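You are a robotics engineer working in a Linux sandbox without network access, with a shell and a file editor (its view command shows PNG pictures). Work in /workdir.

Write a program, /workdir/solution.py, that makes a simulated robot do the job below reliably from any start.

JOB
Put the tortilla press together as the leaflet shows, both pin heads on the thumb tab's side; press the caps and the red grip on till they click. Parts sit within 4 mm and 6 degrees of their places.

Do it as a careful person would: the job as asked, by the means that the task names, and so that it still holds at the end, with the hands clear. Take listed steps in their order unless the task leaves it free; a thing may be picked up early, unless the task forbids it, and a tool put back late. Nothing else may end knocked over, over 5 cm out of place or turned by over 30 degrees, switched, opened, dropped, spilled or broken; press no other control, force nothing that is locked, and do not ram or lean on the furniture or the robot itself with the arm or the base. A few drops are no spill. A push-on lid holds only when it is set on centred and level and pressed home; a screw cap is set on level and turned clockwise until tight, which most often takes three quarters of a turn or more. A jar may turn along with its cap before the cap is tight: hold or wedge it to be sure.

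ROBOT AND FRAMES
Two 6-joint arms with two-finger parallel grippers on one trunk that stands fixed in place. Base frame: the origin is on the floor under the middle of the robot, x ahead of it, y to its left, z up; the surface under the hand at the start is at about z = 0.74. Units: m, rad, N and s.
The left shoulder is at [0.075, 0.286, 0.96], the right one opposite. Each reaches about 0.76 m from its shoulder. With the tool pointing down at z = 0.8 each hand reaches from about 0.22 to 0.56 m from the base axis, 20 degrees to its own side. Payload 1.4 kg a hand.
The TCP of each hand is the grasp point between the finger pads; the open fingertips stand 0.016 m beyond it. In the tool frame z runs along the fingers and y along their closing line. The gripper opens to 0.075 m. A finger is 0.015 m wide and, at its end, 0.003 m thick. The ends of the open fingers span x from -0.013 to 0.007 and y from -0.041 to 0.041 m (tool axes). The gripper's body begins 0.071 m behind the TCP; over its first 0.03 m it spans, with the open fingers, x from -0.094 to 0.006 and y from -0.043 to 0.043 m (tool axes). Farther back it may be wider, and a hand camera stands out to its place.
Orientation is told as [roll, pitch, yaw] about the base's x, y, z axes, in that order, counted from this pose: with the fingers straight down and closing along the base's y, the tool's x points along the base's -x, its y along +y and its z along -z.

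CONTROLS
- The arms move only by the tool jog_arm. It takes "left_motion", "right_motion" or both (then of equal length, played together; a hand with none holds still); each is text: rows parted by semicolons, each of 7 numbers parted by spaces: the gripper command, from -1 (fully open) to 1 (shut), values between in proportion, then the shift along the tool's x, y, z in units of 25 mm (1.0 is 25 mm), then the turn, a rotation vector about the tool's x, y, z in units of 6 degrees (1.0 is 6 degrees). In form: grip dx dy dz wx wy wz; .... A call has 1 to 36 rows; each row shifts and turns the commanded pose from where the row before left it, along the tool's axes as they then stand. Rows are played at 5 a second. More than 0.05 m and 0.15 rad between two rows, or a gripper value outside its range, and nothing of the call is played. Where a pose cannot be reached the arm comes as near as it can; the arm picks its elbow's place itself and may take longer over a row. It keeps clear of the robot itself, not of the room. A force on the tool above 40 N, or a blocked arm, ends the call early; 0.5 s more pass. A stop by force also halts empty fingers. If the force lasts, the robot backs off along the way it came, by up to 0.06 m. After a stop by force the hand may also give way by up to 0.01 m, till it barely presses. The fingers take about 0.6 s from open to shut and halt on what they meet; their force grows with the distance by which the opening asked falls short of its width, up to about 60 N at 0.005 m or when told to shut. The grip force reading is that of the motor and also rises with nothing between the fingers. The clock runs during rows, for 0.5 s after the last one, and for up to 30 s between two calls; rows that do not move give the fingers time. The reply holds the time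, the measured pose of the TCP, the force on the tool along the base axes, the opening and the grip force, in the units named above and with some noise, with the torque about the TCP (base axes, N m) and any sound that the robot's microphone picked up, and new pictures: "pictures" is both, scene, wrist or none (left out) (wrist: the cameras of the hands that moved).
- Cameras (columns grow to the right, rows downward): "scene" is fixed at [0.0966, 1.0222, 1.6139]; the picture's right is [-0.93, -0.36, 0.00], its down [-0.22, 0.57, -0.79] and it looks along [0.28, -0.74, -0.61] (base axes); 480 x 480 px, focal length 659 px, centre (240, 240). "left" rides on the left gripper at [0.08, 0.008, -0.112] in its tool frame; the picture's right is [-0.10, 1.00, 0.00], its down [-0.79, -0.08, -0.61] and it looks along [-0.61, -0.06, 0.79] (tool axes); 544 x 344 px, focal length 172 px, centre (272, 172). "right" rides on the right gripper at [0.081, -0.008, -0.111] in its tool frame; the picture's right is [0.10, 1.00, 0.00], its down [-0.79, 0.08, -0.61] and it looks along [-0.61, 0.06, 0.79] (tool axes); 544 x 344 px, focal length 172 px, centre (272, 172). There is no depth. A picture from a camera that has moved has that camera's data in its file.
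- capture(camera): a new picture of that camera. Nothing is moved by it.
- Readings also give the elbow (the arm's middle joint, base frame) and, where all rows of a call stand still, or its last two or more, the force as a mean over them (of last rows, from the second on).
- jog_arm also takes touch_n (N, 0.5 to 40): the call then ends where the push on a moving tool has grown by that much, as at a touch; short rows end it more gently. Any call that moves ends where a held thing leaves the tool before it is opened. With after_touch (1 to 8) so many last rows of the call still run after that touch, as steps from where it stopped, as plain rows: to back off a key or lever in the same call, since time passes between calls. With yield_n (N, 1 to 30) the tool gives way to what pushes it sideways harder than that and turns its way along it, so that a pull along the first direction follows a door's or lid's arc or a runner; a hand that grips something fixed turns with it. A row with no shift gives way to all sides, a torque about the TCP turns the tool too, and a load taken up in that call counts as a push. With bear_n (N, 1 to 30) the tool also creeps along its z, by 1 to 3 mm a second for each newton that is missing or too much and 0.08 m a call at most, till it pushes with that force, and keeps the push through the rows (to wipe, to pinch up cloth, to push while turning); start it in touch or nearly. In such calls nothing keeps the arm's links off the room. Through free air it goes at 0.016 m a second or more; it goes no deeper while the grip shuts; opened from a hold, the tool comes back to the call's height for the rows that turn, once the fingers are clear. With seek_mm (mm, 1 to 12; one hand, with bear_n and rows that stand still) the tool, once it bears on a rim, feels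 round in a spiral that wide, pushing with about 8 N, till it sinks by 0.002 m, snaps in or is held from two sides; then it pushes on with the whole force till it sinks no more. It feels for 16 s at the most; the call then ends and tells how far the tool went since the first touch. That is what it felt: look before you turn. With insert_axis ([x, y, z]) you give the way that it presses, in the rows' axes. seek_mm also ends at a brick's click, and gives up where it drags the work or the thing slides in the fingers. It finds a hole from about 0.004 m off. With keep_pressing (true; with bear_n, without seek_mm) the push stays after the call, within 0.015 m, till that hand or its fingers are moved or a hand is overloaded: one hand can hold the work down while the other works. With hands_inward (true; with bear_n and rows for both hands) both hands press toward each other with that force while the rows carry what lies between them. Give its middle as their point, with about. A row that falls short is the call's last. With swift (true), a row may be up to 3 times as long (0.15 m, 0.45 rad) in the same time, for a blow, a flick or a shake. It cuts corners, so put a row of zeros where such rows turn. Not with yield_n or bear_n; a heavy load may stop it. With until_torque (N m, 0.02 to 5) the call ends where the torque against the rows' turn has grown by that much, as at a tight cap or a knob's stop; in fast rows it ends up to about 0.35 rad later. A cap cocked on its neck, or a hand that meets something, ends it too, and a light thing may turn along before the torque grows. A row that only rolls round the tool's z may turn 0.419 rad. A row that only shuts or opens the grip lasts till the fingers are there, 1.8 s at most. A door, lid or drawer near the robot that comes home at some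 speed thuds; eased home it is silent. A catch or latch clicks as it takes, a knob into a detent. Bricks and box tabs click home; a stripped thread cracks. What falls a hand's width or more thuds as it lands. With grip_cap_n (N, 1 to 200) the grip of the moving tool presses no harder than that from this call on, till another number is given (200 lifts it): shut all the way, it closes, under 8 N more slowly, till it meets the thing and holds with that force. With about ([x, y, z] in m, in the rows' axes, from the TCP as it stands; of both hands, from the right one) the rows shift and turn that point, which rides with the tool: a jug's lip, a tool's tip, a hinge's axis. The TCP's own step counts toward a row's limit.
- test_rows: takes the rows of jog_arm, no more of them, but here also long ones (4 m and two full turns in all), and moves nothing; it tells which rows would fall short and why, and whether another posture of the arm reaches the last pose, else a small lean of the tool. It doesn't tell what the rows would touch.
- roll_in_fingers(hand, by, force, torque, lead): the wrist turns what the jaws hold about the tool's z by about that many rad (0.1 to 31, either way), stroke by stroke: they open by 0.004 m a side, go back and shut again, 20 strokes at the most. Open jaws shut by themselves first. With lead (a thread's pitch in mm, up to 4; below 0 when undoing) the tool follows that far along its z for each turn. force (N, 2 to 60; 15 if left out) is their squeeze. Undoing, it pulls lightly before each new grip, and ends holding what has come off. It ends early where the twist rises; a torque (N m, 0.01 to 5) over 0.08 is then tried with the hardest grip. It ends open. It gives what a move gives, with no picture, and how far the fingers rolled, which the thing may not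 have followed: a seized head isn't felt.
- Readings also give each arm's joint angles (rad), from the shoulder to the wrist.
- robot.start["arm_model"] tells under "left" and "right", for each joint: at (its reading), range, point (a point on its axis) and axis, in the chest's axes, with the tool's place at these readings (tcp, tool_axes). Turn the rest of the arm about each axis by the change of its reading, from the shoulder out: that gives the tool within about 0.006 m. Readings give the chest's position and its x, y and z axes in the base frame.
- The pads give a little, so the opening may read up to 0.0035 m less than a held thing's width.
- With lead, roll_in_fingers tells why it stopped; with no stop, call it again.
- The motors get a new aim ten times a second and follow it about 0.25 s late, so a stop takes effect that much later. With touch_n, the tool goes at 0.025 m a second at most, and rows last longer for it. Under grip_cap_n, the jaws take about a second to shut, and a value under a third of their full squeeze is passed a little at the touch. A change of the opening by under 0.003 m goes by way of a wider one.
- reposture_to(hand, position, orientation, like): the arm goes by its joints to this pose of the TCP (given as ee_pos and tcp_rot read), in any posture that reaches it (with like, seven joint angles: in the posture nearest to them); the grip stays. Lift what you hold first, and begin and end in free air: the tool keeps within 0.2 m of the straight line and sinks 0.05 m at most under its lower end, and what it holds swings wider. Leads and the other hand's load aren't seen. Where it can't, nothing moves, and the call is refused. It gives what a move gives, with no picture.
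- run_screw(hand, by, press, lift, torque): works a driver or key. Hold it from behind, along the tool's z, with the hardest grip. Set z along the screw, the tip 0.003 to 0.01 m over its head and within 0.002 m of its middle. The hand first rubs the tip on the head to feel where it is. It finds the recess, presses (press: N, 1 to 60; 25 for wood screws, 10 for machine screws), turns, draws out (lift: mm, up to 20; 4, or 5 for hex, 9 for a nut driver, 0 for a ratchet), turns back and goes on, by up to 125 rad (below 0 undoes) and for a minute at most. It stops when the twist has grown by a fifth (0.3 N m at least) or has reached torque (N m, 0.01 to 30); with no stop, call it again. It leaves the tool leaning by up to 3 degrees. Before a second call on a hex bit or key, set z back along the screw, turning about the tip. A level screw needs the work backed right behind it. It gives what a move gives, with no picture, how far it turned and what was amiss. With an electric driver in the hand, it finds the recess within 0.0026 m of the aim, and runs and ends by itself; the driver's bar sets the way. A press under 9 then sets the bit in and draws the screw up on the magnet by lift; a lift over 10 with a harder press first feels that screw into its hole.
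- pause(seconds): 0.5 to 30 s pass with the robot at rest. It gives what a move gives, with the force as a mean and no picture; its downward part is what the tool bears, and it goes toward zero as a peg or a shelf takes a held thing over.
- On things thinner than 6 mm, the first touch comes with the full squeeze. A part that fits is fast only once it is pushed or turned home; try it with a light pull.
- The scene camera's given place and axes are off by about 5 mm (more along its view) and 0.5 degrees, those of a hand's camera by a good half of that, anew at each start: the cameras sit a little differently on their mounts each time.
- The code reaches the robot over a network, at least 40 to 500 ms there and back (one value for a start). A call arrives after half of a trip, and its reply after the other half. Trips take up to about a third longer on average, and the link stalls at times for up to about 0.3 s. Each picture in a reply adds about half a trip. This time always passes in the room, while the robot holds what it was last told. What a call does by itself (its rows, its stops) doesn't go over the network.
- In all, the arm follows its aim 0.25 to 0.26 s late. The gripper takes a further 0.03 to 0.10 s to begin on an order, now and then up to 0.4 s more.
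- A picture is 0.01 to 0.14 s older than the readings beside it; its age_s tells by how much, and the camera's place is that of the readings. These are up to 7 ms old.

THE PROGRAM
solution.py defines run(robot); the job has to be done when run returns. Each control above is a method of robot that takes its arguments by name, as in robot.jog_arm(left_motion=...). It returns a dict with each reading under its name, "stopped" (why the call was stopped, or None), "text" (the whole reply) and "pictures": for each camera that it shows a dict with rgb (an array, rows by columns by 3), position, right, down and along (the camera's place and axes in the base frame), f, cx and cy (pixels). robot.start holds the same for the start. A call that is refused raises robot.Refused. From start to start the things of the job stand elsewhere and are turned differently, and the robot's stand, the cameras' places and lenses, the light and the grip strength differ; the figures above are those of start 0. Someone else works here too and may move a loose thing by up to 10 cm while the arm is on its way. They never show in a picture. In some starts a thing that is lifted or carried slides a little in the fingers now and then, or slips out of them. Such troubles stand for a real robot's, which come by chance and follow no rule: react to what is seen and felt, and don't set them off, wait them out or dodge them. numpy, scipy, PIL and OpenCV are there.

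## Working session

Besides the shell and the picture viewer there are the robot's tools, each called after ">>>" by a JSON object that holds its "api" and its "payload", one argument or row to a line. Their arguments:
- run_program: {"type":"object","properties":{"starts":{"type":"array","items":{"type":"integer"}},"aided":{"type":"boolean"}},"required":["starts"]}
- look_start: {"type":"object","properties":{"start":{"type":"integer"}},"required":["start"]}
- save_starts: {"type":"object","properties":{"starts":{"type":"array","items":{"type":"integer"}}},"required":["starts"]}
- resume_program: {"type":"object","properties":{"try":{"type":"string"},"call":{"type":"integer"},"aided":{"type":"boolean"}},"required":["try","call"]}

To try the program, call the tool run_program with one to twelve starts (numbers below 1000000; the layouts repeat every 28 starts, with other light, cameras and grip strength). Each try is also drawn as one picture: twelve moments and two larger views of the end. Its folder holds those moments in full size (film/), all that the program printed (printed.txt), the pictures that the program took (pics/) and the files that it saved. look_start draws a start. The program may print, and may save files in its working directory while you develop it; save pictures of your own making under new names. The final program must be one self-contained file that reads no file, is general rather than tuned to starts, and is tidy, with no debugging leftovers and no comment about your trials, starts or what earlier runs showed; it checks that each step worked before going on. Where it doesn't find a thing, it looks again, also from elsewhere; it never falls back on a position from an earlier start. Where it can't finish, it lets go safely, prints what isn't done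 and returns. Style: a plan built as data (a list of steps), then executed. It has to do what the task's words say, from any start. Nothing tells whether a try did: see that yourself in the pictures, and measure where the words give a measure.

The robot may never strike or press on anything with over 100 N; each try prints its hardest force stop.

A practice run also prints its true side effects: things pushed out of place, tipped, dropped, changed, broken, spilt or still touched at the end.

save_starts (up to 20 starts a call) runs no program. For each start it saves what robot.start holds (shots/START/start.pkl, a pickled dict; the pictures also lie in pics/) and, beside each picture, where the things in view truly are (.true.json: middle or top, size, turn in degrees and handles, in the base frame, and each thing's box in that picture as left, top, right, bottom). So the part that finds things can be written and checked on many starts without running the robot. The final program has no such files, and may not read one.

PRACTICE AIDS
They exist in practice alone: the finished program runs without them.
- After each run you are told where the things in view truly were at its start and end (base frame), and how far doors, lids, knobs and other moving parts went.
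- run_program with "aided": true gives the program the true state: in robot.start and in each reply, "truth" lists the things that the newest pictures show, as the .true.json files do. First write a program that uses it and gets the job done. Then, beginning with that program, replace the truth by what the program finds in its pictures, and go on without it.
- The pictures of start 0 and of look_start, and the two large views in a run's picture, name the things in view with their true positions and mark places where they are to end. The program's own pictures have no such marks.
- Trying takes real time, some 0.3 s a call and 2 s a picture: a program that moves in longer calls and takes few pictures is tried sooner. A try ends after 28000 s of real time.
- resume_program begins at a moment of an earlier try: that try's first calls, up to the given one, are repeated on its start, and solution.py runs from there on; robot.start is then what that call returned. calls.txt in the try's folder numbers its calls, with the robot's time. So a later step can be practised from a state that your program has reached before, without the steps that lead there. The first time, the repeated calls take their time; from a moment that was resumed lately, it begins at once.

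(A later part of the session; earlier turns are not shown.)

View /tmp/a.png

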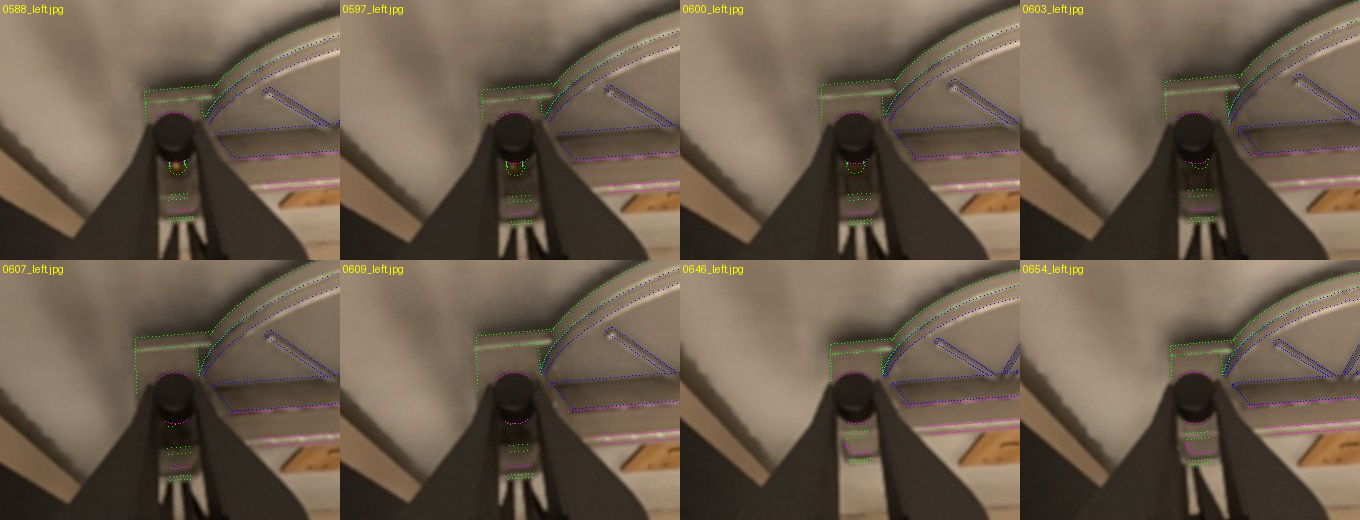

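```bash
cd /workdir && wc -l src/*.py && cat src/p3_arm.py
```

```text
  275 src/p1_shapes.py
  469 src/p2_vision.py
  345 src/p3_arm.py
  571 src/p4_job.py
   43 src/p5_run.py
 1703 total


# ---------------------------------------------------------------- arms

class Arm:
    """One arm: its kinematics, its newest readings and the joint angles that it was last told."""

    JOINTS = [0, 1, 3, 4, 5, 6]
    BACKLASH = np.array([2.5, 0.8, 0, 0, 1, 1]) * 0.001  # how far each link may trail its motor
    PLAY = np.array([4.5, 20, 12, 9.5, 11, 9.5]) * 0.001 + BACKLASH  # how far it trails its aim, with friction
    STIFFNESS = np.array([80, 80, 80, 16, 11, 10.0])  # N m per rad

    def __init__(self, start, hand):
        model, chest = start["arm_model"][hand], np.array(start["chest position"])
        self.zero, limits, points, axes = (np.array(model[key])[self.JOINTS] for key in ("at", "range", "point", "axis"))
        self.hand, self.points, self.axes = hand, points + chest, axes / norm(axes)[:, None]
        self.low, self.high = limits[:, 0] + [0.1, 0.1, 0.35, 0.06, 0.1, 0.06], limits[:, 1] - 0.06
        self.tool = pose(model["tcp"] + chest, Rotation.from_matrix(np.transpose(model["tool_axes"])).as_matrix())
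        self.motors, self.slack = self.zero, np.zeros(6)
        self.read(start)
        self.tool_in_camera = inv(Picture(hand, start["pictures"][hand]).given_pose) @ self.reading
        self.aim, self.aim_known, self.lead, self.grip = self.q.copy(), False, np.zeros(6), -1.0
        self.weight, self.weight_point = 0.0, np.zeros(3)

    def read(self, reply):
        value = {key[len(self.hand) + 1:]: reply[key] for key in reply if key.startswith(self.hand + "_")}
        self.reading = shift(*value["ee_pos"]) @ tool_turn(*value["tcp_rot"])
        motors = np.array(value["joint angles"])[self.JOINTS]
        self.slack = (self.slack + self.motors - motors).clip(-self.BACKLASH, self.BACKLASH)
        self.motors, self.q, self.gap = motors, motors + self.slack, value["finger_gap"]

    def forward(self, q):
        """The tool's pose, and its twist (in its own axes) for a turn of each joint."""
        T, screws = np.eye(4), []
        for point, axis, R in zip(self.points, self.axes, turn(self.axes * (q - self.zero)[:, None])):
            direction = T[:3, :3] @ axis
            screws.append(np.r_[np.cross(apply(T, point), direction), direction])
            T = T @ pose(point - R @ point, R)
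        T = T @ self.tool
        return T, adjoint(inv(T)) @ np.transpose(screws)

    def inverse(self, goal, q=None):
        """The joint angles for a pose, or None where it is out of reach."""
        q, weight = self.zero if q is None else q, np.array([1, 1, 1, 0.2, 0.2, 0.2])
        for _ in range(40):
            T, J = self.forward(q)
            error, J = twist_of(inv(T) @ goal) * weight, J * weight[:, None]
            if norm(error) < 0.02 * MM:
                return q
            step = J.T @ np.linalg.solve(J @ J.T + 2e-5 * np.eye(6), error)
            q = np.clip(q + step * min(1, 0.4 / np.abs(step).max()), self.low, self.high)
        return None

    def give(self, force, point):
        """How far the aims must lead the joints for a force (in the room's axes) at a point of the tool."""
        T, J = self.forward(self.q)
        force = T[:3, :3].T @ force
        return J.T @ np.r_[force, np.cross(point, force)] / self.STIFFNESS

    def aims_along(self, path, push=0.0, share=1.0):
        """Aims that make the joints follow a path: where one turns back, its aim crosses the friction's play.

        They stay so near to the path that a hand that is held up presses with little more than `push` N.
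        """
        aims, first, borne = [], self.lead, self.give(self.weight * UP, self.weight_point)
        room = 1.8 * self.PLAY + 0.006 + push * norm(self.forward(self.q)[1][:3].T) / self.STIFFNESS + 0.4 * np.abs(borne)
        for before, q in zip([self.q, *path], path):
            self.lead = (self.lead + (q - before) / 0.0008).clip(-1, 1)
            aims.append(q + (self.aim - self.q + share * (self.lead - first) * self.PLAY).clip(borne - room, borne + room))
        return aims

    def in_short_steps(self, aims):
        """The aims, with more put between those that lie too far apart for one row."""
        short = []
        for a, b in zip([self.aim, *aims], aims):
            way = twist_of(inv(self.forward(a)[0]) @ self.forward(b)[0])
            count = int(max(norm(way[:3]) / 0.042, norm(way[3:]) / 0.13)) + 1
            short += [a + (b - a) * (k + 1) / count for k in range(count)]
        return short

    def rows(self, aims):
        poses = [self.forward(q)[0] for q in (self.aim, *aims)]
        steps = [twist_of(inv(a) @ b) / np.repeat([25 * MM, 6 * DEG], 3) for a, b in zip(poses, poses[1:])]
        return ";".join(" ".join("%.4f" % v for v in (self.grip, *step)) for step in steps)


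# What a hand holds: the part, the fingers' gap, and the part's pose in the tool's frame when it was taken.
Hold = namedtuple("Hold", "name gap pose")


class Rig:
    """The robot and what it knows: moves to true poses, grips and looks."""

    SAFE_HEIGHT = TABLE + 0.14
    BEAM = np.array([0.163, 0.855])  # x and z of the front top edge of the beam that carries the shoulders

    def __init__(self, robot, things):
        self.robot, self.world, self.clicks = robot, World(things), 0
        self.arms = {hand: Arm(robot.start, hand) for hand in HANDS}
        self.held, self.mounts = {}, {hand: [] for hand in HANDS}
        self.take(robot.start)
        for hand in HANDS:
            self.calibrate(Picture(hand, robot.start["pictures"][hand]))

    def take(self, reply):
        for hand, arm in self.arms.items():
            arm.read(reply)
            self.moved(hand)
        self.listen(reply)
        return reply

    def listen(self, reply):
        self.clicks += any("heard" in line and ("snap" in line or "click" in line) for line in reply["text"].splitlines())

    def moved(self, hand):
        arm = self.arms[hand]
        joint_map = arm.forward(arm.q)[1]
        self.world.hand_moved(hand, arm.reading @ twist(joint_map @ arm.slack), joint_map, arm.gap)

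    # ---- seeing

    def calibrate(self, picture):
        mount = true_mount(picture, self.arms[picture.camera].gap)
        if mount is not None:
            nominal = nominal_mount(picture.camera)
            self.mounts[picture.camera].append(twist_of(inv(nominal) @ mount))
            self.world.mount[picture.camera] = nominal @ twist(np.median(self.mounts[picture.camera], 0))

    def picture(self, hand):
        reply = self.robot.capture(camera=hand)
        self.listen(reply)
        picture = Picture(hand, reply["pictures"][hand])
        self.arms[hand].reading = picture.given_pose @ self.arms[hand].tool_in_camera
        self.moved(hand)
        return picture

    def look(self, hands, *names):
        """Takes a picture with each of the hands; each of the things has to show in one of them, unless it is hidden."""
        missing = self.world.observe([self.picture(hand) for hand in hands], names)
        if missing:
            raise NotSeen(missing[0])
        for hand, hold in self.held.items():
            slide = twist_of(self.world.pose(hold.name, hand) @ inv(hold.pose))
            if norm(slide[:3]) > 10 * MM or norm(slide[3:]) > 15 * DEG:
                raise Askew(hold.name)

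    # ---- moving

    def joints_for(self, hand, goal, q=None):
        """The joint angles at which the hand is expected to be truly at a pose, or None."""
        arm, world = self.arms[hand], self.world
        offsets = world.x[world.frames[hand + " joints"].slot]
        here = arm.forward(arm.q + offsets)[0]
        rest = twist_of(inv(here) @ world.pose(hand)) * fading(here, goal)
        q = arm.inverse(goal @ inv(twist(rest)), q if q is None else q + offsets)
        return q if q is None else q - offsets

    def can_stand(self, hand, goal):
        """Whether the hand reaches a pose with its camera well clear of the robot's beam."""
        camera = (goal @ self.world.mount[hand])[[0, 2], 3]
        return norm((camera - self.BEAM).clip(0)) > 36 * MM and self.joints_for(hand, goal) is not None

    def reach(self, hand, goal, q=None):
        q = self.joints_for(hand, goal, q)
        if q is None:
            raise Trouble(f"the {hand} hand does not reach there")
        return q

    def reposture(self, hand, goal):
        """A move by the joints through free air, after which the robot's aim is known exactly."""
        arm, q = self.arms[hand], self.reach(hand, goal)
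        T = arm.forward(q)[0]
        orientation = Rotation.from_matrix((T @ inv(FINGERS_DOWN))[:3, :3]).as_euler("xyz")
        lead = ((q - arm.q) / 0.05).clip(-1, 1)
        self.take(self.robot.reposture_to(hand=hand, position=T[:3, 3].tolist(), orientation=orientation.tolist(),
                                          like=np.insert(q, 2, 0).tolist()))
        arm.aim, arm.lead, arm.aim_known = q, lead, True
        self.play(hand, [q] * 2)

    def play(self, hand, aims):
        """Sends aims to the robot as rows, and checks that they were played and that nothing was lost."""
        arm = self.arms[hand]
        aims = arm.in_short_steps(aims)
        for k in range(0, len(aims), 36):
            reply = self.take(self.robot.jog_arm(**{hand + "_motion": arm.rows(aims[k:k + 36])}, pictures="none"))
            arm.aim, cut_short = aims[k:k + 36][-1], reply["stopped"] or "out of reach" in reply["text"]
            if cut_short:
                arm.aim, arm.lead = (arm.motors, np.zeros(6)) if reply["stopped"] else (arm.q + arm.lead * arm.PLAY, arm.lead)
                arm.aim_known = False
            for holder, hold in self.held.items():
                if self.arms[holder].gap < hold.gap - 4 * MM:
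                    raise Slipped(holder, hold.name)
            if "meet the other arm" in reply["text"]:
                raise Crowded(hand)
            if cut_short:
                raise Trouble(f"the {hand} hand was held back on its way")

    def ease(self, hand, aim, shares=(0.5, 0.85, 1, 1)):
        start = self.arms[hand].aim
        self.play(hand, [start + (aim - start) * share for share in shares])

    def line(self, hand, start, goal, q, step):
        """Joint angles along a straight way between two true poses, beginning near q."""
        way, path = twist_of(inv(start) @ goal), []
        count = int(max(norm(way[:3]) / (step * MM), norm(way[3:]) / min(0.09, 6 * step * MM))) + 1
        for k in range(count):
            q = self.reach(hand, between(start, goal, (k + 1) / count), q)
            path.append(q)
        return path

    def glide(self, hand, goal, step=12, push=0.0):
        """A straight move to a true pose, by `step` mm a row."""
        arm = self.arms[hand]
        path = self.line(hand, self.world.pose(hand), goal, arm.q, step)
        self.play(hand, arm.aims_along(path + path[-1:], push))

    def above(self, hand, T):
        """The pose over this one at the safe height, or as near to that as the hand reaches."""
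        for rise in np.arange(self.SAFE_HEIGHT - T[2, 3], 0, -0.01):
            if self.joints_for(hand, shift(z=rise) @ T) is not None:
                return shift(z=rise) @ T
        return T

    def travel(self, hand, goal):
        """A long move: straight up, across by the joints, straight down."""
        arm, here, step = self.arms[hand], self.world.pose(hand), 18 if hand in self.held else 26
        first, last = self.above(hand, here), self.above(hand, goal)
        path, end = self.line(hand, here, first, arm.q, step), self.reach(hand, last)
        start = path[-1]
        floor = min(arm.forward(q)[0][2, 3] for q in (start, end))
        count = int(max(norm(last[:3, 3] - first[:3, 3]) / (step * MM), np.abs(end - start).max() / 0.09)) + 1
        for k in range(1, count + 1):
            q = start + (end - start) * k / count
            T = arm.forward(q)[0]
            raised = arm.inverse(shift(z=max(0, floor - T[2, 3])) @ T, q)
            path.append(q if raised is None else raised)
        path += self.line(hand, last, goal, end, 15)
        self.play(hand, arm.aims_along(path + path[-1:]))

    def miss(self, hand, goal, point=(0, 0, 0)):
        """How far (mm) a point of the tool is from where it should be; a degree counts as 0.7 mm."""
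        T = self.world.pose(hand)
        return norm(np.r_[apply(T, point) - apply(goal, point), 0.04 * turn_of(T[:3, :3] @ goal[:3, :3].T)]) / MM

    def trim(self, hand, goal, tolerance, point=(0, 0, 0), nudges=7):
        """Nudges the hand until it rests at a pose."""
        arm = self.arms[hand]
        for k in range(nudges):
            if self.miss(hand, goal, point) < tolerance * (1 + 0.1 * k):
                break
            before = arm.q
            self.ease(hand, arm.aims_along([before + 0.9 * (self.reach(hand, goal, before) - before)], share=0.7)[0])
            arm.lead = arm.lead * np.where(np.abs(arm.q - before) < 0.0015, 0.8, 1)

    def steer(self, hand, goal, look, tolerance, point=(0, 0, 0), step=8, rounds=3):
        """Moves and looks in turn until the hand is seen at goal(); gives the miss that is left (mm)."""
        if self.miss(hand, goal()) > 6:
            self.glide(hand, goal(), step)
            look()
        for k in range(rounds):
            if self.miss(hand, goal(), point) < tolerance * (1 + 0.2 * k):
                break
            self.trim(hand, goal(), 0.8 * tolerance, point)
            look()
        return self.miss(hand, goal(), point)

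    def way_on(self, hand, line, point):
        """How many mm a point of the tool is from the end of line(way)."""
        a, b = apply(line(0), point), apply(line(1), point)
        return (apply(self.world.pose(hand), point) - a) @ (b - a) / MM ** 2

    def shove(self, hand, goal, force, point, bias=0.0):
        """Aims at a pose near by, past the joints' friction and with a force to spare."""
        arm = self.arms[hand]
        q = self.reach(hand, goal, arm.q)
        arm.lead = ((q - arm.q) / 0.002).clip(-1, 1)
        self.ease(hand, q + arm.lead * arm.PLAY + bias + arm.give(force, point), (0.3, 0.6, 0.85, 1, 1))

    def enter(self, hand, line, point, mouth, look):
        """Steers the hand along line(way) past a bore's mouth, which is met where `mouth` mm are left.

        On a rim it stops steering and pushes, so that the chamfer can lead. If that fails, it draws back
        and tries a spot beside it.
        """
        arm, axis = self.arms[hand], (line(0) - line(1))[:3, 3] / MM
        for spot in range(5):
            aside = shift(*turn(axis * 2.4 * (spot - 1)) @ UP * 0.8 * np.sqrt(spot) * MM)
            bias, stalls = np.zeros(6), 0
            if spot:
                self.glide(hand, aside @ line(mouth + 7), step=3)
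                look()
            for k in range(24):
                way = self.way_on(hand, line, point)
                if way < mouth - 4:
                    return
                on_rim = way < mouth + 2.5
                if stalls > 6:
                    break
                if on_rim and stalls > 2:
                    bias = 0.6 * bias
                elif k:
                    bias = (bias + 0.6 * (self.reach(hand, aside @ line(way), arm.q) - arm.q)).clip(-arm.PLAY, arm.PLAY)
                self.shove(hand, aside @ line(way - 2.5), 0.55 * stalls * axis, point, bias)
                if k % 2:
                    look()
                if way - self.way_on(hand, line, point) < 0.6:
                    stalls += 1
                elif not on_rim:
                    stalls = 0

    def feed(self, hand, line, point, end, look):
        """Pushes the hand along line(way) till `end` mm are left, harder and with a wiggle where it sticks."""
        axis, force, stalls = (line(0) - line(1))[:3, 3] / MM, 0.0, 0
        for k in range(60):
            way = self.way_on(hand, line, point)
            if way < end + 0.5 or stalls > (10 if way > end + 2.5 else 1):
                break
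            step = min(8, way - end + 0.5)
            self.shove(hand, line(way - step), force * (axis + 0.5 * (stalls > 1) * turn(axis * 2.4 * stalls) @ UP), point)
            if k % 2 or force > 3:
                look()
            if way - self.way_on(hand, line, point) < 0.25 * step:
                stalls, force = stalls + 1, min(force + 1.2, 7)
            else:
                stalls, force = 0, 0.7 * force
        look()

    def lean(self, hand, force, point):
        """Makes the hand push harder by a force (in the room's axes) at a point of the tool."""
        arm = self.arms[hand]
        self.ease(hand, arm.aim + arm.give(force, point), (0.25, 0.5, 0.75, 1, 1))

    def relax(self, *hands):
        """Takes all push off hands where they stand; two that push against each other yield by turns."""
        for share in (1 / 3, 1 / 2, 1) if len(hands) > 1 else (1,):
            for hand in hands:
                arm = self.arms[hand]
                self.ease(hand, arm.aim + share * (arm.q - arm.aim), (0.2, 0.4, 0.6, 0.8, 1, 1))
                arm.lead, arm.weight = np.zeros(6), 0.0

    def open_to(self, hand, gap):
        """Sets the fingers' opening (mm); zero shuts them."""
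        arm = self.arms[hand]
        arm.grip = 1 - 2 * gap / 75
        self.play(hand, [arm.aim] * 4)
```

```bash
cd /workdir && cat src/p4_job.py
```

```text
# ---------------------------------------------------------------- the press

THINGS = {"base": "base", "lid": "lid", "lever": "lever", "far pin": "pin", "near pin": "pin",
          "far cap": "cap", "near cap": "cap", "grip": "grip"}

# Heights (mm over the table) of each kind of part on its board.
HEIGHTS = {"base": 0, "lid": 15.5, "lever": 27, "pin": 16.7, "cap": 17, "grip": 19}

# Where each part ends, in the base's frame.
PLACES = {"lid": mm(0.3, 0, 20.1), "lever": mm(PIVOT[0], 0, PIVOT[1]),
          "grip": mm(PIVOT[0] + 140.2, 0, PIVOT[1] - 0.4) @ degrees(z=-90) @ degrees(y=20)}
for end, (hole_x, hole_z) in (("far", HINGE), ("near", PIVOT)):
    PLACES[end + " pin"], PLACES[end + " cap"] = mm(hole_x, -EAR_OUT - 12, hole_z), mm(hole_x, EAR_OUT + 2.3, hole_z)

# How a small part goes on: the sense along its y, its leading point, and how far (mm) before its place it meets.
Way = namedtuple("Way", "sense point depth")
WAYS = {"pin": Way(1, (0, 87 * MM, 0), 75), "cap": Way(-1, (0, 0, 0), 9), "grip": Way(-1, (0, 0, 0), 54.2)}

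# A knuckle: the middle of its underside and its hole (in the part's frame), how deep it lies in the fork, at
# which x it comes down (the lid's has to clear a stop), and from where the right hand watches.
Knuckle = namedtuple("Knuckle", "foot hole depth x view")
KNUCKLES = {"lid": Knuckle(mm(97, 0, 0), mm(97.2, 0, 9.9), 24.6, -3, tool_at(140, -140, 80, 0, -20, 0)),
            "lever": Knuckle(mm(0, 0, -11), mm(), 25.8, 0, tool_at(85, -121, 72, 15, 0, 32))}

Misfit = namedtuple("Misfit", "x y z roll pitch yaw")  # mm and degrees

# From where the left hand watches a part that the right hand puts on.
VIEWS = {"far pin": tool_at(72, 68, 85, 2, -50, 0), "near pin": tool_at(50, -53, 101, 0, -55, -90),
         "grip": tool_at(140, 90, 85, 0, -45, -90)}

# A grasp: the hand, its poses on the level part and the angles by which it may lean round a round part (the
# first in reach are taken), the opening before and with the part (mm), and the part's weight (N).
Grasp = namedtuple("Grasp", "hand poses leans opening width weight")
GRASPS = {
    "base": Grasp("left", [tool_at(-97, 0, 64, 0, pitch, 0) for pitch in (-8, -14, -22, -30)], [0], 75, 61.5, 0),
    "base's lever": Grasp("left", [tool_at(-32, 0, 66, 0, pitch, 0) for pitch in (-12, -25)], [0], 36, 15, 0),
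    "lid": Grasp("left", [tool_at(8, 0, 27, 0, pitch, 0) for pitch in (-15, -20, -25)], [0], 36, 15.5, 5.5),
    "lever": Grasp("left", [tool_at(65, 0, 9.5, 0, pitch, 0) for pitch in (-12, -18)], [0], 36, 15, 1.7),
    "pin": Grasp("right", [tool_at(0, 27, 0, 0, -25, 90) @ mm(z=-10)], [0, 8, 16], 26, 7, 0),
    "cap": Grasp("right", [tool_at(0, 7.5, 0, 0, pitch, 0) @ mm(z=-10) for pitch in (-20, -28)], [0], 32, 15, 0),
    "cap's sides": Grasp("left", [tool_at(0, 18.5, 12, 0, -33, -90)], [0], 36, 17, 0),
    "grip": Grasp("right", [tool_at(0, 10, 0, 0, -20, 90) @ mm(z=-12)], [10, 15, 20, 25, 30], 38, 21, 0),
}

FINGERTIPS = np.array([0, 0, 16 * MM])
ON_PIN_HEAD = tool_at(0, -17, 6, 0, -42, 90)
HAND_OVER = mm(22, 45, 36.4)  # between two ribs of the lid, where a cap cannot roll away
WORK_X, WORK_Y = 0.345, 0.055  # with the base here, and no farther to a side, both hands reach every hole
PARKED = {hand: tool_at(300, 430 * SIDE[hand], 930, 0, -15, 0) for hand in HANDS}
LOOKOUTS = [(460, 220), (440, 60), (300, 150), (420, 380), (290, 350)]  # x, and y to the hand's side

ON_TABLE = spread_of(4, 4, 0.2, 0.05, 0.05, 2)
ON_BOARD = spread_of(3, 3, 0.4, 0.2, 0.2, 4)
ON_LID = spread_of(3, 3, 0.3, 0.1, 0, 4)
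ANYHOW = spread_of(3, 3, 5, 3, 3, 4)
IN_FINGERS = spread_of(1.5, 0, 1.5, 0, 2.5, 0)  # in the tool's axes
ACROSS_FINGERS = spread_of(0, 0.5, 0, 0.25, 0, 0.25)
IN_FORK = spread_of(1.5, 0.8, 0.5, 0.4, 0.4, 1.2)
ON_AXIS = spread_of(0.3, 1.5, 0.3, 0.4, 0, 0.4)


def other(hand):
    return HANDS[hand == "left"]


def short_of(name, way):
    """A small part's pose in the base's frame, so many mm before its place."""
    return PLACES[name] @ mm(y=-WAYS[THINGS[name]].sense * way)


class Job(Rig):
    """The steps of the job. Each one begins from whatever state an earlier attempt has left."""

    def __init__(self, robot):
        super().__init__(robot, THINGS)
        self.done, self.berth = set(), 0
        self.ways_out, self.last_places, self.taken_from = {}, {}, {}

    # ---- what is known

    def on_base(self, T):
        return self.world.pose("base") @ T

    def holder(self, name):
        return next((hand for hand, hold in self.held.items() if hold.name == name), None)

    def is_on_base(self, name):
        return self.world.frames[name].known and self.world.frames[name].parent == "base"

    def carrying(self, name, T):
        """The pose of the hand that holds a part at a pose in the base's frame."""
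        return self.on_base(T) @ inv(self.world.pose(name, self.holder(name)))

    def way_left(self, name):
        """How many mm a small part still has to go."""
        return -WAYS[THINGS[name]].sense * (inv(PLACES[name]) @ self.world.pose(name, "base"))[1, 3] / MM

    def misfit(self, name):
        """How a knuckle's hole lies off its place in the fork."""
        hole = KNUCKLES[name].hole
        return Misfit(*twist_of(inv(PLACES[name] @ hole) @ self.world.pose(name, "base") @ hole) / np.repeat([MM, DEG], 3))

    # ---- finding

    def forget(self, name):
        frame = self.world.frames[name]
        self.last_places[name] = self.world.pose(name), frame.freedom, "base" if frame.parent == "base" else None
        frame.known = False

    def picture_from_above(self, hand):
        picture = self.picture(hand)
        if self.arms[hand].gap > 0.07:
            self.calibrate(picture)
        self.world.fit([picture], THINGS)
        return picture

    def search(self, picture, name):
        """Looks for a part where it was last, then on the boards and the table, then on the base."""
        world, kind, last = self.world, THINGS[name], self.last_places.get(name)
        if last and world.confirm(picture, name, *last):
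            return
        yaws = np.array([-1, 1]) * (84 if kind in ("cap", "grip") else 180) * DEG + (heading(last[0]) if last else 0)
        guesses = [(0, ON_TABLE)] if kind == "base" else [(0, ON_BOARD)] * (not last) + [(-4, ANYHOW), (16, ANYHOW)]
        for rise, spread in guesses:
            if not world.knows(name):
                world.find(picture, name, TABLE + (HEIGHTS[kind] + rise) * MM, yaws, spread)

    def locate(self, name):
        """Looks for a part whose place is not known, from one lookout after the other."""
        near = self.last_places[name][0] if name in self.last_places else mm(520, 200 * SIDE[GRASPS[THINGS[name]].hand])
        near = apply(near, self.world.frames[name].shape.middle) / MM
        lookouts = [(hand, tool_at(x, y * SIDE[hand], 960, 0, -10, 0)) for x, y in LOOKOUTS for hand in HANDS]
        lookouts += [(hand, tool_at(max(290, near[0] - 30), near[1] + y, 915, 0, -10, 0)) for y in (50, -50) for hand in HANDS
                     if SIDE[hand] * (near[1] + y) > -50]
        lookouts.sort(key=lambda item: norm(item[1][:2, 3] - near[:2] * MM + [0.03, 0]) + (item[0] in self.held))
        for hand, lookout in lookouts:
            if not self.world.knows(name) and self.joints_for(hand, lookout) is not None:
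                self.park(other(hand))
                self.travel(hand, lookout)
                self.search(self.picture_from_above(hand), name)
        if not self.world.knows(name):
            raise Trouble(f"the {name} is not to be found")

    def survey(self):
        """Finds the parts as they are laid out. The pin that lies nearer goes first, as it is in the way."""
        world, (x, y) = self.world, LOOKOUTS[0]
        for hand in sorted(HANDS, key=lambda hand: -SIDE[hand] * world.pose(hand)[1, 3]):
            self.reposture(hand, tool_at(x, y * SIDE[hand], 960, 0, -10, 0))
        for hand in HANDS:
            picture = self.picture_from_above(hand)
            for name, kind in THINGS.items():
                if not world.knows(name) and (name == "base" or GRASPS[kind].hand == hand):
                    world.find(picture, name, TABLE + HEIGHTS[kind] * MM, (-30 * DEG, 30 * DEG),
                               ON_TABLE if kind == "base" else ON_BOARD)
        if world.knows("near pin") and world.middle("near pin")[0] < world.middle("far pin")[0]:
            world.frames["near pin"], world.frames["far pin"] = world.frames["far pin"], world.frames["near pin"]

    # ---- taking and leaving

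    def park(self, hand):
        if self.miss(hand, PARKED[hand]) > 60:
            self.travel(hand, PARKED[hand])
            if hand not in self.held:
                self.reposture(hand, PARKED[hand])

    def watch_from(self, hand, view, *names):
        """Brings a hand that has nothing else to do to where its camera sees the work on the base."""
        self.open_to(hand, 0)
        self.travel(hand, self.on_base(mm(y=SIDE[hand] * self.berth) @ view))
        self.look([hand], "base", *names)

    def grasp(self, name, grasp):
        """Shuts the fingers on a part where it lies."""
        hand, world = grasp.hand, self.world
        self.locate(name)
        for lean, hold in ((degrees(y=-angle), T) for T in grasp.poses for angle in grasp.leans):
            if all(self.can_stand(hand, mm(10, 0, z) @ world.pose(name) @ lean @ hold) for z in (0, 70)):
                break
        else:
            raise Trouble(f"the {name} is out of reach")

        def target(height):
            return lambda: mm(z=height) @ world.pose(name) @ lean @ hold

        def look():
            self.look([hand], name)

        self.travel(hand, target(70)())
        self.open_to(hand, grasp.opening)
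        world.loosen(name, world.frames[name].freedom)
        look()
        self.steer(hand, target(35 if name == "base" else 24), look, 3.5, rounds=2)
        if self.steer(hand, target(0), look, 3 if name == "base" else 1.7, step=6, rounds=2) > 4.5:
            raise Trouble(f"the fingers do not get round the {name}")
        before = world.pose(hand)
        self.open_to(hand, 0)
        if abs(self.arms[hand].gap / MM - grasp.width) > 3.5:
            self.open_to(hand, grasp.opening)
            raise Trouble(f"the {name} is not between the fingers")
        if not self.is_on_base(name):
            self.taken_from[name] = world.pose(name) @ lean
        # The flat fingers centre the part and turn it into their plane; within that plane it stays as it lay.
        in_hand = twist(twist_of(inv(before) @ target(0)()) * [1, 0, 1, 0, 1, 0]) @ inv(hold)
        at_pads = adjoint(inv(in_hand) @ mm(z=10))
        at_pads[4] *= THINGS[name] not in WAYS
        world.put(name, world.pose(hand) @ in_hand, at_pads @ IN_FINGERS, hand)
        world.loosen(name, at_pads @ ACROSS_FINGERS)
        self.held[hand] = Hold(name, self.arms[hand].gap, in_hand)
        self.relax(hand)

    def bear(self, hand, weight):
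        """Lets a relaxed hand take up so much (N) of the weight of what it holds."""
        arm = self.arms[hand]
        arm.weight, arm.weight_point = weight, apply(inv(self.world.pose(hand)), self.world.middle(self.held[hand].name))
        self.lean(hand, weight * UP, arm.weight_point)

    def pick(self, name, grasp):
        """Takes a part up, unless it is in that hand already."""
        hand, world = grasp.hand, self.world
        if self.holder(name) == hand:
            return
        self.grasp(name, grasp)
        if grasp.weight:
            self.bear(hand, grasp.weight)
        self.glide(hand, mm(z=60) @ world.pose(hand), step=8)
        world.loosen(name, 0.6 * world.frames[name].freedom)
        self.look([hand], name)

    def release(self, name, T, spread, parent=None):
        """Lets go of a part, which is taken to lie at this pose from then on."""
        hand = self.holder(name)
        self.relax(hand)
        gap = self.held.pop(hand).gap
        self.world.put(name, T, spread, parent)
        self.open_to(hand, min(75, max(34, gap / MM + 19)))

    def put_back(self, hand):
        """Lays what a hand holds down where it was taken from; the base stays where it stands."""
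        world, name = self.world, self.held[hand].name
        if name == "base":
            T = world.pose(name)
            self.release(name, shift(z=TABLE - T[2, 3]) @ levelled(T), ON_TABLE)
            world.loosen(name, 1.5 * ON_TABLE)
            world.loosen(hand, World.HAND_SPREAD)
        else:
            self.park(other(hand))
            goal = self.taken_from[name] @ inv(world.pose(name, hand))
            self.travel(hand, mm(z=30) @ goal)
            self.glide(hand, mm(z=-2) @ goal, step=4)
            self.trim(hand, mm(z=-2) @ goal, 3, nudges=3)
            self.release(name, levelled(self.taken_from[name]), ANYHOW)
        self.withdraw(hand)

    def withdraw(self, hand):
        """Takes a hand back along the way that it came in, and up."""
        if hand in self.ways_out:
            out = shift(*self.ways_out.pop(hand)) @ self.world.pose(hand)
            for push in (2, 7):
                if self.miss(hand, out) > 10:
                    self.glide(hand, out, step=6, push=push)
        self.glide(hand, self.above(hand, self.world.pose(hand)))

    def bring(self, name, T, look, tolerance, point=(0, 0, 0), **options):
        """Steers a held part to a pose in the base's frame, minding this point of it most."""
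        hand = self.holder(name)
        return self.steer(hand, lambda: self.carrying(name, T), look, tolerance,
                          apply(self.world.pose(name, hand), point), **options)

    def feed_part(self, name, end, enough, hands):
        """Lines a held small part up before its hole or shaft, and slides it on till `end` mm are left."""
        hand, way, world = self.holder(name), WAYS[THINGS[name]], self.world

        def look():
            self.look(hands, name, "base")

        def look_in_touch():
            world.loosen(name, 0.15 * world.frames[name].freedom)
            world.loosen("base", 0.1 * ON_TABLE)
            look()

        def line(left):
            return self.carrying(name, short_of(name, left))

        world.loosen(name, 0.6 * world.frames[name].freedom)
        look()
        self.bring(name, short_of(name, way.depth + 11), look, 1.8, way.point, step=6, rounds=2)
        self.ways_out[hand] = (self.on_base(short_of(name, way.depth + 18)) - self.on_base(short_of(name, end)))[:3, 3]
        point = apply(world.pose(name, hand), way.point)
        self.enter(hand, line, point, way.depth, look_in_touch)
        if self.way_left(name) < way.depth - 3:
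            self.feed(hand, line, point, end, look_in_touch)
        if self.way_left(name) > enough:
            raise Stuck(name, self.way_left(name))

    def press_on(self, name, hands, against=None):
        """Slides a cap or the grip on and presses ever harder till it clicks; the other hand may press back as hard.

        Where no click is heard, a light pull tells whether the part is fast.
        """
        hand, clicks = self.holder(name), self.clicks
        axis = self.on_base(PLACES[name])[:3, 1] * WAYS[THINGS[name]].sense
        self.feed_part(name, 2.5, 6 if against else 10, hands)
        for _ in range(11):
            if self.clicks > clicks:
                break
            if against:
                self.lean(against, -1.5 * axis, FINGERTIPS)
            self.lean(hand, 1.5 * axis, self.world.pose(name, hand)[:3, 3])
        self.relax(*HANDS if against else [hand])
        if self.clicks == clicks:
            self.glide(hand, shift(*-0.01 * axis) @ self.world.pose(hand), step=3, push=2)
            self.world.loosen("base", ON_TABLE)
            self.look(hands, name, "base")
            if self.way_left(name) > 1.5:
                raise Trouble(f"the {name} does not click")
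        self.release(name, self.on_base(PLACES[name]), ON_AXIS, "base")

    def check_place(self, name, hands):
        self.look(hands, name, "base")
        if self.way_left(name) > 3:
            raise Stuck(name, self.way_left(name))

    # ---- the steps

    def drag(self, name, goal):
        """Slides the base towards a goal with the hand on its side, as far as that hand may go."""
        world, start = self.world, self.world.pose(name)
        hand = "left" if start[1, 3] > 0 else "right"
        if hand in self.held:
            self.put_back(hand)
        self.park(other(hand))
        self.grasp(name, GRASPS["base's lever" if self.is_on_base("near pin") else name]._replace(hand=hand))
        self.look([hand], name)
        ends = [between(start, goal, share) @ inv(world.pose(name, hand)) for share in np.arange(1, 0, -0.1)]
        end = next((T for T in ends if self.can_stand(hand, T)), ends[-1])
        for _ in range(4):
            self.glide(hand, end, step=10, push=10)
            if self.miss(hand, end, world.pose(name, hand)[:3, 3]) < 10:
                break
        self.put_back(hand)
        self.look([hand], name)

    def draw_base(self, name):
        """Brings the base to where both hands reach all of it, but not right up to a board."""
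        self.locate(name)
        y = self.world.pose(name)[1, 3]
        goal = shift(WORK_X, np.clip(np.clip(0, y - 0.04, y + 0.04), -WORK_Y, WORK_Y), TABLE)
        for _ in range(4):
            if norm(twist_of(inv(goal) @ self.world.pose(name)) * [1, 0.3, 0, 0, 0, 0.15]) < 0.032:
                return
            self.drag(name, goal)
        raise Trouble("the base has not come along")

    def enter_fork(self, name):
        """Brings the knuckle of the lid or the lever down between the cheeks of its fork."""
        knuckle, world = KNUCKLES[name], self.world

        def place(y, z, roll=0):
            return PLACES[name] @ knuckle.foot @ mm(knuckle.x, y, knuckle.depth + z) @ degrees(x=roll) @ inv(knuckle.foot)

        def look():
            self.look(HANDS, name, "base")

        self.travel("left", self.carrying(name, place(0, 40)))
        world.loosen(name, 0.6 * world.frames[name].freedom)
        look()
        # The knuckle has under a millimetre to spare: rolled, one corner enters first and slides to the fork's cheek.
        self.bring(name, place(-5, 12, -10), look, 1.7, knuckle.hole[:3, 3], step=6)
        for y, z, roll in ((-5, -2.6, -10), (2, -3.6, -10), (1, -13, 0)):
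            self.glide("left", self.carrying(name, place(y, z, roll)), step=3)
            look()
        if self.misfit(name).z > knuckle.depth - 6:
            raise Trouble(f"the {name}'s knuckle rests on the fork")

    def line_up(self, name):
        """Lowers a knuckle in its fork till the part rests, and slides it till the holes are in line."""
        knuckle, world = KNUCKLES[name], self.world

        def look():
            world.catch_up()
            world.assume((adjoint(inv(knuckle.hole)) @ world.relative_sway(name, "base"))[1], self.misfit(name).y * MM, 0.6 * MM)
            self.look(HANDS, name, "base")
            return self.misfit(name)

        def place(x, y, z, roll=0.0, pitch=0.0):
            return self.carrying(name, PLACES[name] @ knuckle.hole @ mm(x, y, z) @ degrees(roll, pitch) @ inv(knuckle.hole))

        off, point = self.misfit(name), apply(world.pose(name, "left"), knuckle.hole[:3, 3])
        for _ in range(3):
            if off.z < 3:
                break
            if off.x > knuckle.x + 2:
                self.trim("left", place(knuckle.x, 0, max(off.z, 9)), 1.2, point)
            self.glide("left", place(knuckle.x, 0, -3), step=2.5)
            off = look()
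        self.relax("left")
        self.bear("left", 0.7 * GRASPS[name].weight)
        for k in range(8):
            off = look()
            if off.z > 3 or abs(off.x) < 0.6 + 0.05 * k and abs(off.yaw) < 0.5 + 0.05 * k:
                break
            self.trim("left", place(0, off.y, off.z, off.roll, off.pitch), 0.4, point, nudges=3)

    def seat(self, name):
        """Lays the lid or the lever down with its knuckle in its fork and the holes in line."""
        knuckle, world, grasp = KNUCKLES[name], self.world, GRASPS[name]
        self.locate(name)
        if self.is_on_base(name) and self.misfit(name).z < 3 and abs(self.misfit(name).y) < 4:
            self.grasp(name, grasp)
        else:
            self.pick(name, grasp)
        self.watch_from("right", knuckle.view)
        if norm(self.misfit(name)[:3]) > 12:
            self.enter_fork(name)
        self.line_up(name)
        self.release(name, world.pose(name), IN_FORK, "base")
        self.withdraw("left")
        self.look(HANDS, name, "base")
        off = self.misfit(name)
        if abs(off.x) > 1.8 or abs(off.z) > 2.5 or abs(off.yaw) > 1.2:
            raise Trouble(f"the {name}'s hole is not in line with the fork's")

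    def push_pin(self, pin, in_sight):
        """Pushes a pin home with the right hand's fingertips, which stay on its head."""
        world = self.world

        def line(way):
            return self.on_base(short_of(pin, way)) @ ON_PIN_HEAD

        def look():
            self.look(HANDS, *[pin] * in_sight, "base")

        def look_in_touch():
            ahead = (inv(line(0)) @ world.pose("right"))[:3, 3] @ ON_PIN_HEAD[1, :3] / MM
            world.put(pin, self.on_base(short_of(pin, max(0, min(self.way_left(pin), -ahead)))), ON_AXIS, "base")
            world.loosen("base", 0.2 * ON_TABLE)
            look()

        self.ways_out["right"] = -0.02 * self.on_base(PLACES[pin])[:3, 1]
        self.steer("right", lambda: line(self.way_left(pin) + 6), look, 1.6, FINGERTIPS, rounds=2)
        self.feed("right", line, FINGERTIPS, -0.5, look_in_touch)
        if self.way_left(pin) > 2.5:
            raise Stuck(pin, self.way_left(pin))

    def face_pin(self, pin):
        """Brings the right hand's nearly shut fingers behind a pin's head."""
        self.open_to("right", 4)
        self.travel("right", mm(z=30) @ self.on_base(short_of(pin, self.way_left(pin) + 25)) @ ON_PIN_HEAD)
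        self.world.loosen(pin, ON_AXIS)
        self.look(["right"], pin, "base")
        self.glide("right", self.on_base(short_of(pin, self.way_left(pin) + 10)) @ ON_PIN_HEAD, step=8)
        self.look(["right"], "base")

    def fit_pin(self, pin, hinged):
        """Slides a pin half way in by its shaft, then pushes it home by its head."""
        self.locate(pin)
        if not self.is_on_base(pin):
            self.pick(pin, GRASPS["pin"])
        self.watch_from("left", VIEWS[pin], hinged)
        if self.holder(pin):
            self.travel("right", self.carrying(pin, mm(z=20) @ short_of(pin, 92)))
            try:
                self.feed_part(pin, 37, 54, HANDS)
            except Stuck as stuck:
                if stuck.way < WAYS["pin"].depth - 5:  # through the fork's cheek, but not into the knuckle
                    self.done.discard(hinged)
                raise
            self.release(pin, self.on_base(short_of(pin, self.way_left(pin))), ON_AXIS, "base")
            self.ways_out.pop("right")
            self.glide("right", self.on_base(short_of(pin, self.way_left(pin) + 14)) @ ON_PIN_HEAD, step=8)
            self.look(HANDS, pin, "base")
            self.open_to("right", 4)
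        else:
            self.face_pin(pin)
        self.push_pin(pin, in_sight=True)
        self.relax("right")
        self.withdraw("right")

    def hand_over(self, cap):
        """The right hand lays a cap on the lid, where the left hand reaches it."""
        def look():
            self.look(["right"], cap, "base")

        def place(z):
            return mm(z=z) @ HAND_OVER @ degrees(x=5)

        self.park("left")
        self.pick(cap, GRASPS["cap"])
        self.travel("right", self.carrying(cap, place(50)))
        look()
        self.bring(cap, place(12), look, 2.5, rounds=2)
        self.bring(cap, place(-0.5), look, 3, step=3, rounds=1)
        T = self.world.pose(cap, "base")
        self.release(cap, self.on_base(levelled(shift(z=HAND_OVER[2, 3] - T[2, 3]) @ T)), ON_LID)
        self.withdraw("right")
        look()

    def fit_cap(self, cap, pin):
        """The left hand presses a cap on while the right hand backs the pin's head."""
        self.locate(cap)
        if not self.is_on_base(cap):
            if self.holder(cap) != "left":
                if self.holder(cap) or norm(self.world.pose(cap, "base")[:2, 3] - HAND_OVER[:2, 3]) > 0.04:
                    self.hand_over(cap)
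                self.park("right")
                self.pick(cap, GRASPS["cap's sides"])
            self.travel("left", self.carrying(cap, mm(z=20) @ short_of(cap, 38)))
            self.look(["left"], cap, "base")
            self.face_pin(pin)
            self.push_pin(pin, in_sight=False)
            self.lean("right", 2 * self.on_base(PLACES[pin])[:3, 1], FINGERTIPS)
            self.press_on(cap, ["left"], against="right")
            for hand in HANDS:
                self.withdraw(hand)
        self.check_place(cap, ["left"])

    def fit_grip(self, grip):
        """Pushes the red grip on to the lever's round end."""
        self.locate(grip)
        if not self.is_on_base(grip):
            self.park("left")
            self.pick(grip, GRASPS[grip])
            self.watch_from("left", VIEWS[grip], "lever")
            self.travel("right", self.carrying(grip, mm(z=25) @ short_of(grip, 72)))
            self.press_on(grip, HANDS)
            self.ways_out.pop("right")
            self.withdraw("right")
        self.check_place(grip, HANDS)

    def clear_hands(self):
        for hand in HANDS:
            self.park(hand)

    # ---- when something went wrong

    def free_hands(self):
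        """Brings both hands out into free air."""
        if self.holder("base"):
            self.put_back(self.holder("base"))
        self.relax(*self.ways_out)
        for hand in HANDS:
            self.withdraw(hand)
            if not self.arms[hand].aim_known:
                self.reposture(hand, self.world.pose(hand))

    def recover(self, trouble, start_anew):
        """Frees the hands, puts back what has to be taken anew, and looks for what was lost from sight."""
        if isinstance(trouble, Slipped):
            del self.held[trouble.hand]
            self.forget(trouble.name)
            self.relax(trouble.hand)
        if isinstance(trouble, NotSeen) and not self.holder(trouble.name):
            self.forget(trouble.name)
        if isinstance(trouble, Crowded):
            hand, self.berth = other(trouble.hand), self.berth + 12
            self.glide(hand, mm(y=30 * SIDE[hand]) @ self.world.pose(hand))
        self.free_hands()
        for hand in list(self.held) if start_anew or isinstance(trouble, Askew) else []:
            self.put_back(hand)
        for name in THINGS:
            if name in self.done and not self.world.frames[name].known:
                self.locate(name)
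                if not self.is_on_base(name):
                    self.done.discard(name)

    def give_up(self, trouble):
        self.done.clear()
        self.recover(trouble, start_anew=True)
        self.clear_hands()
```

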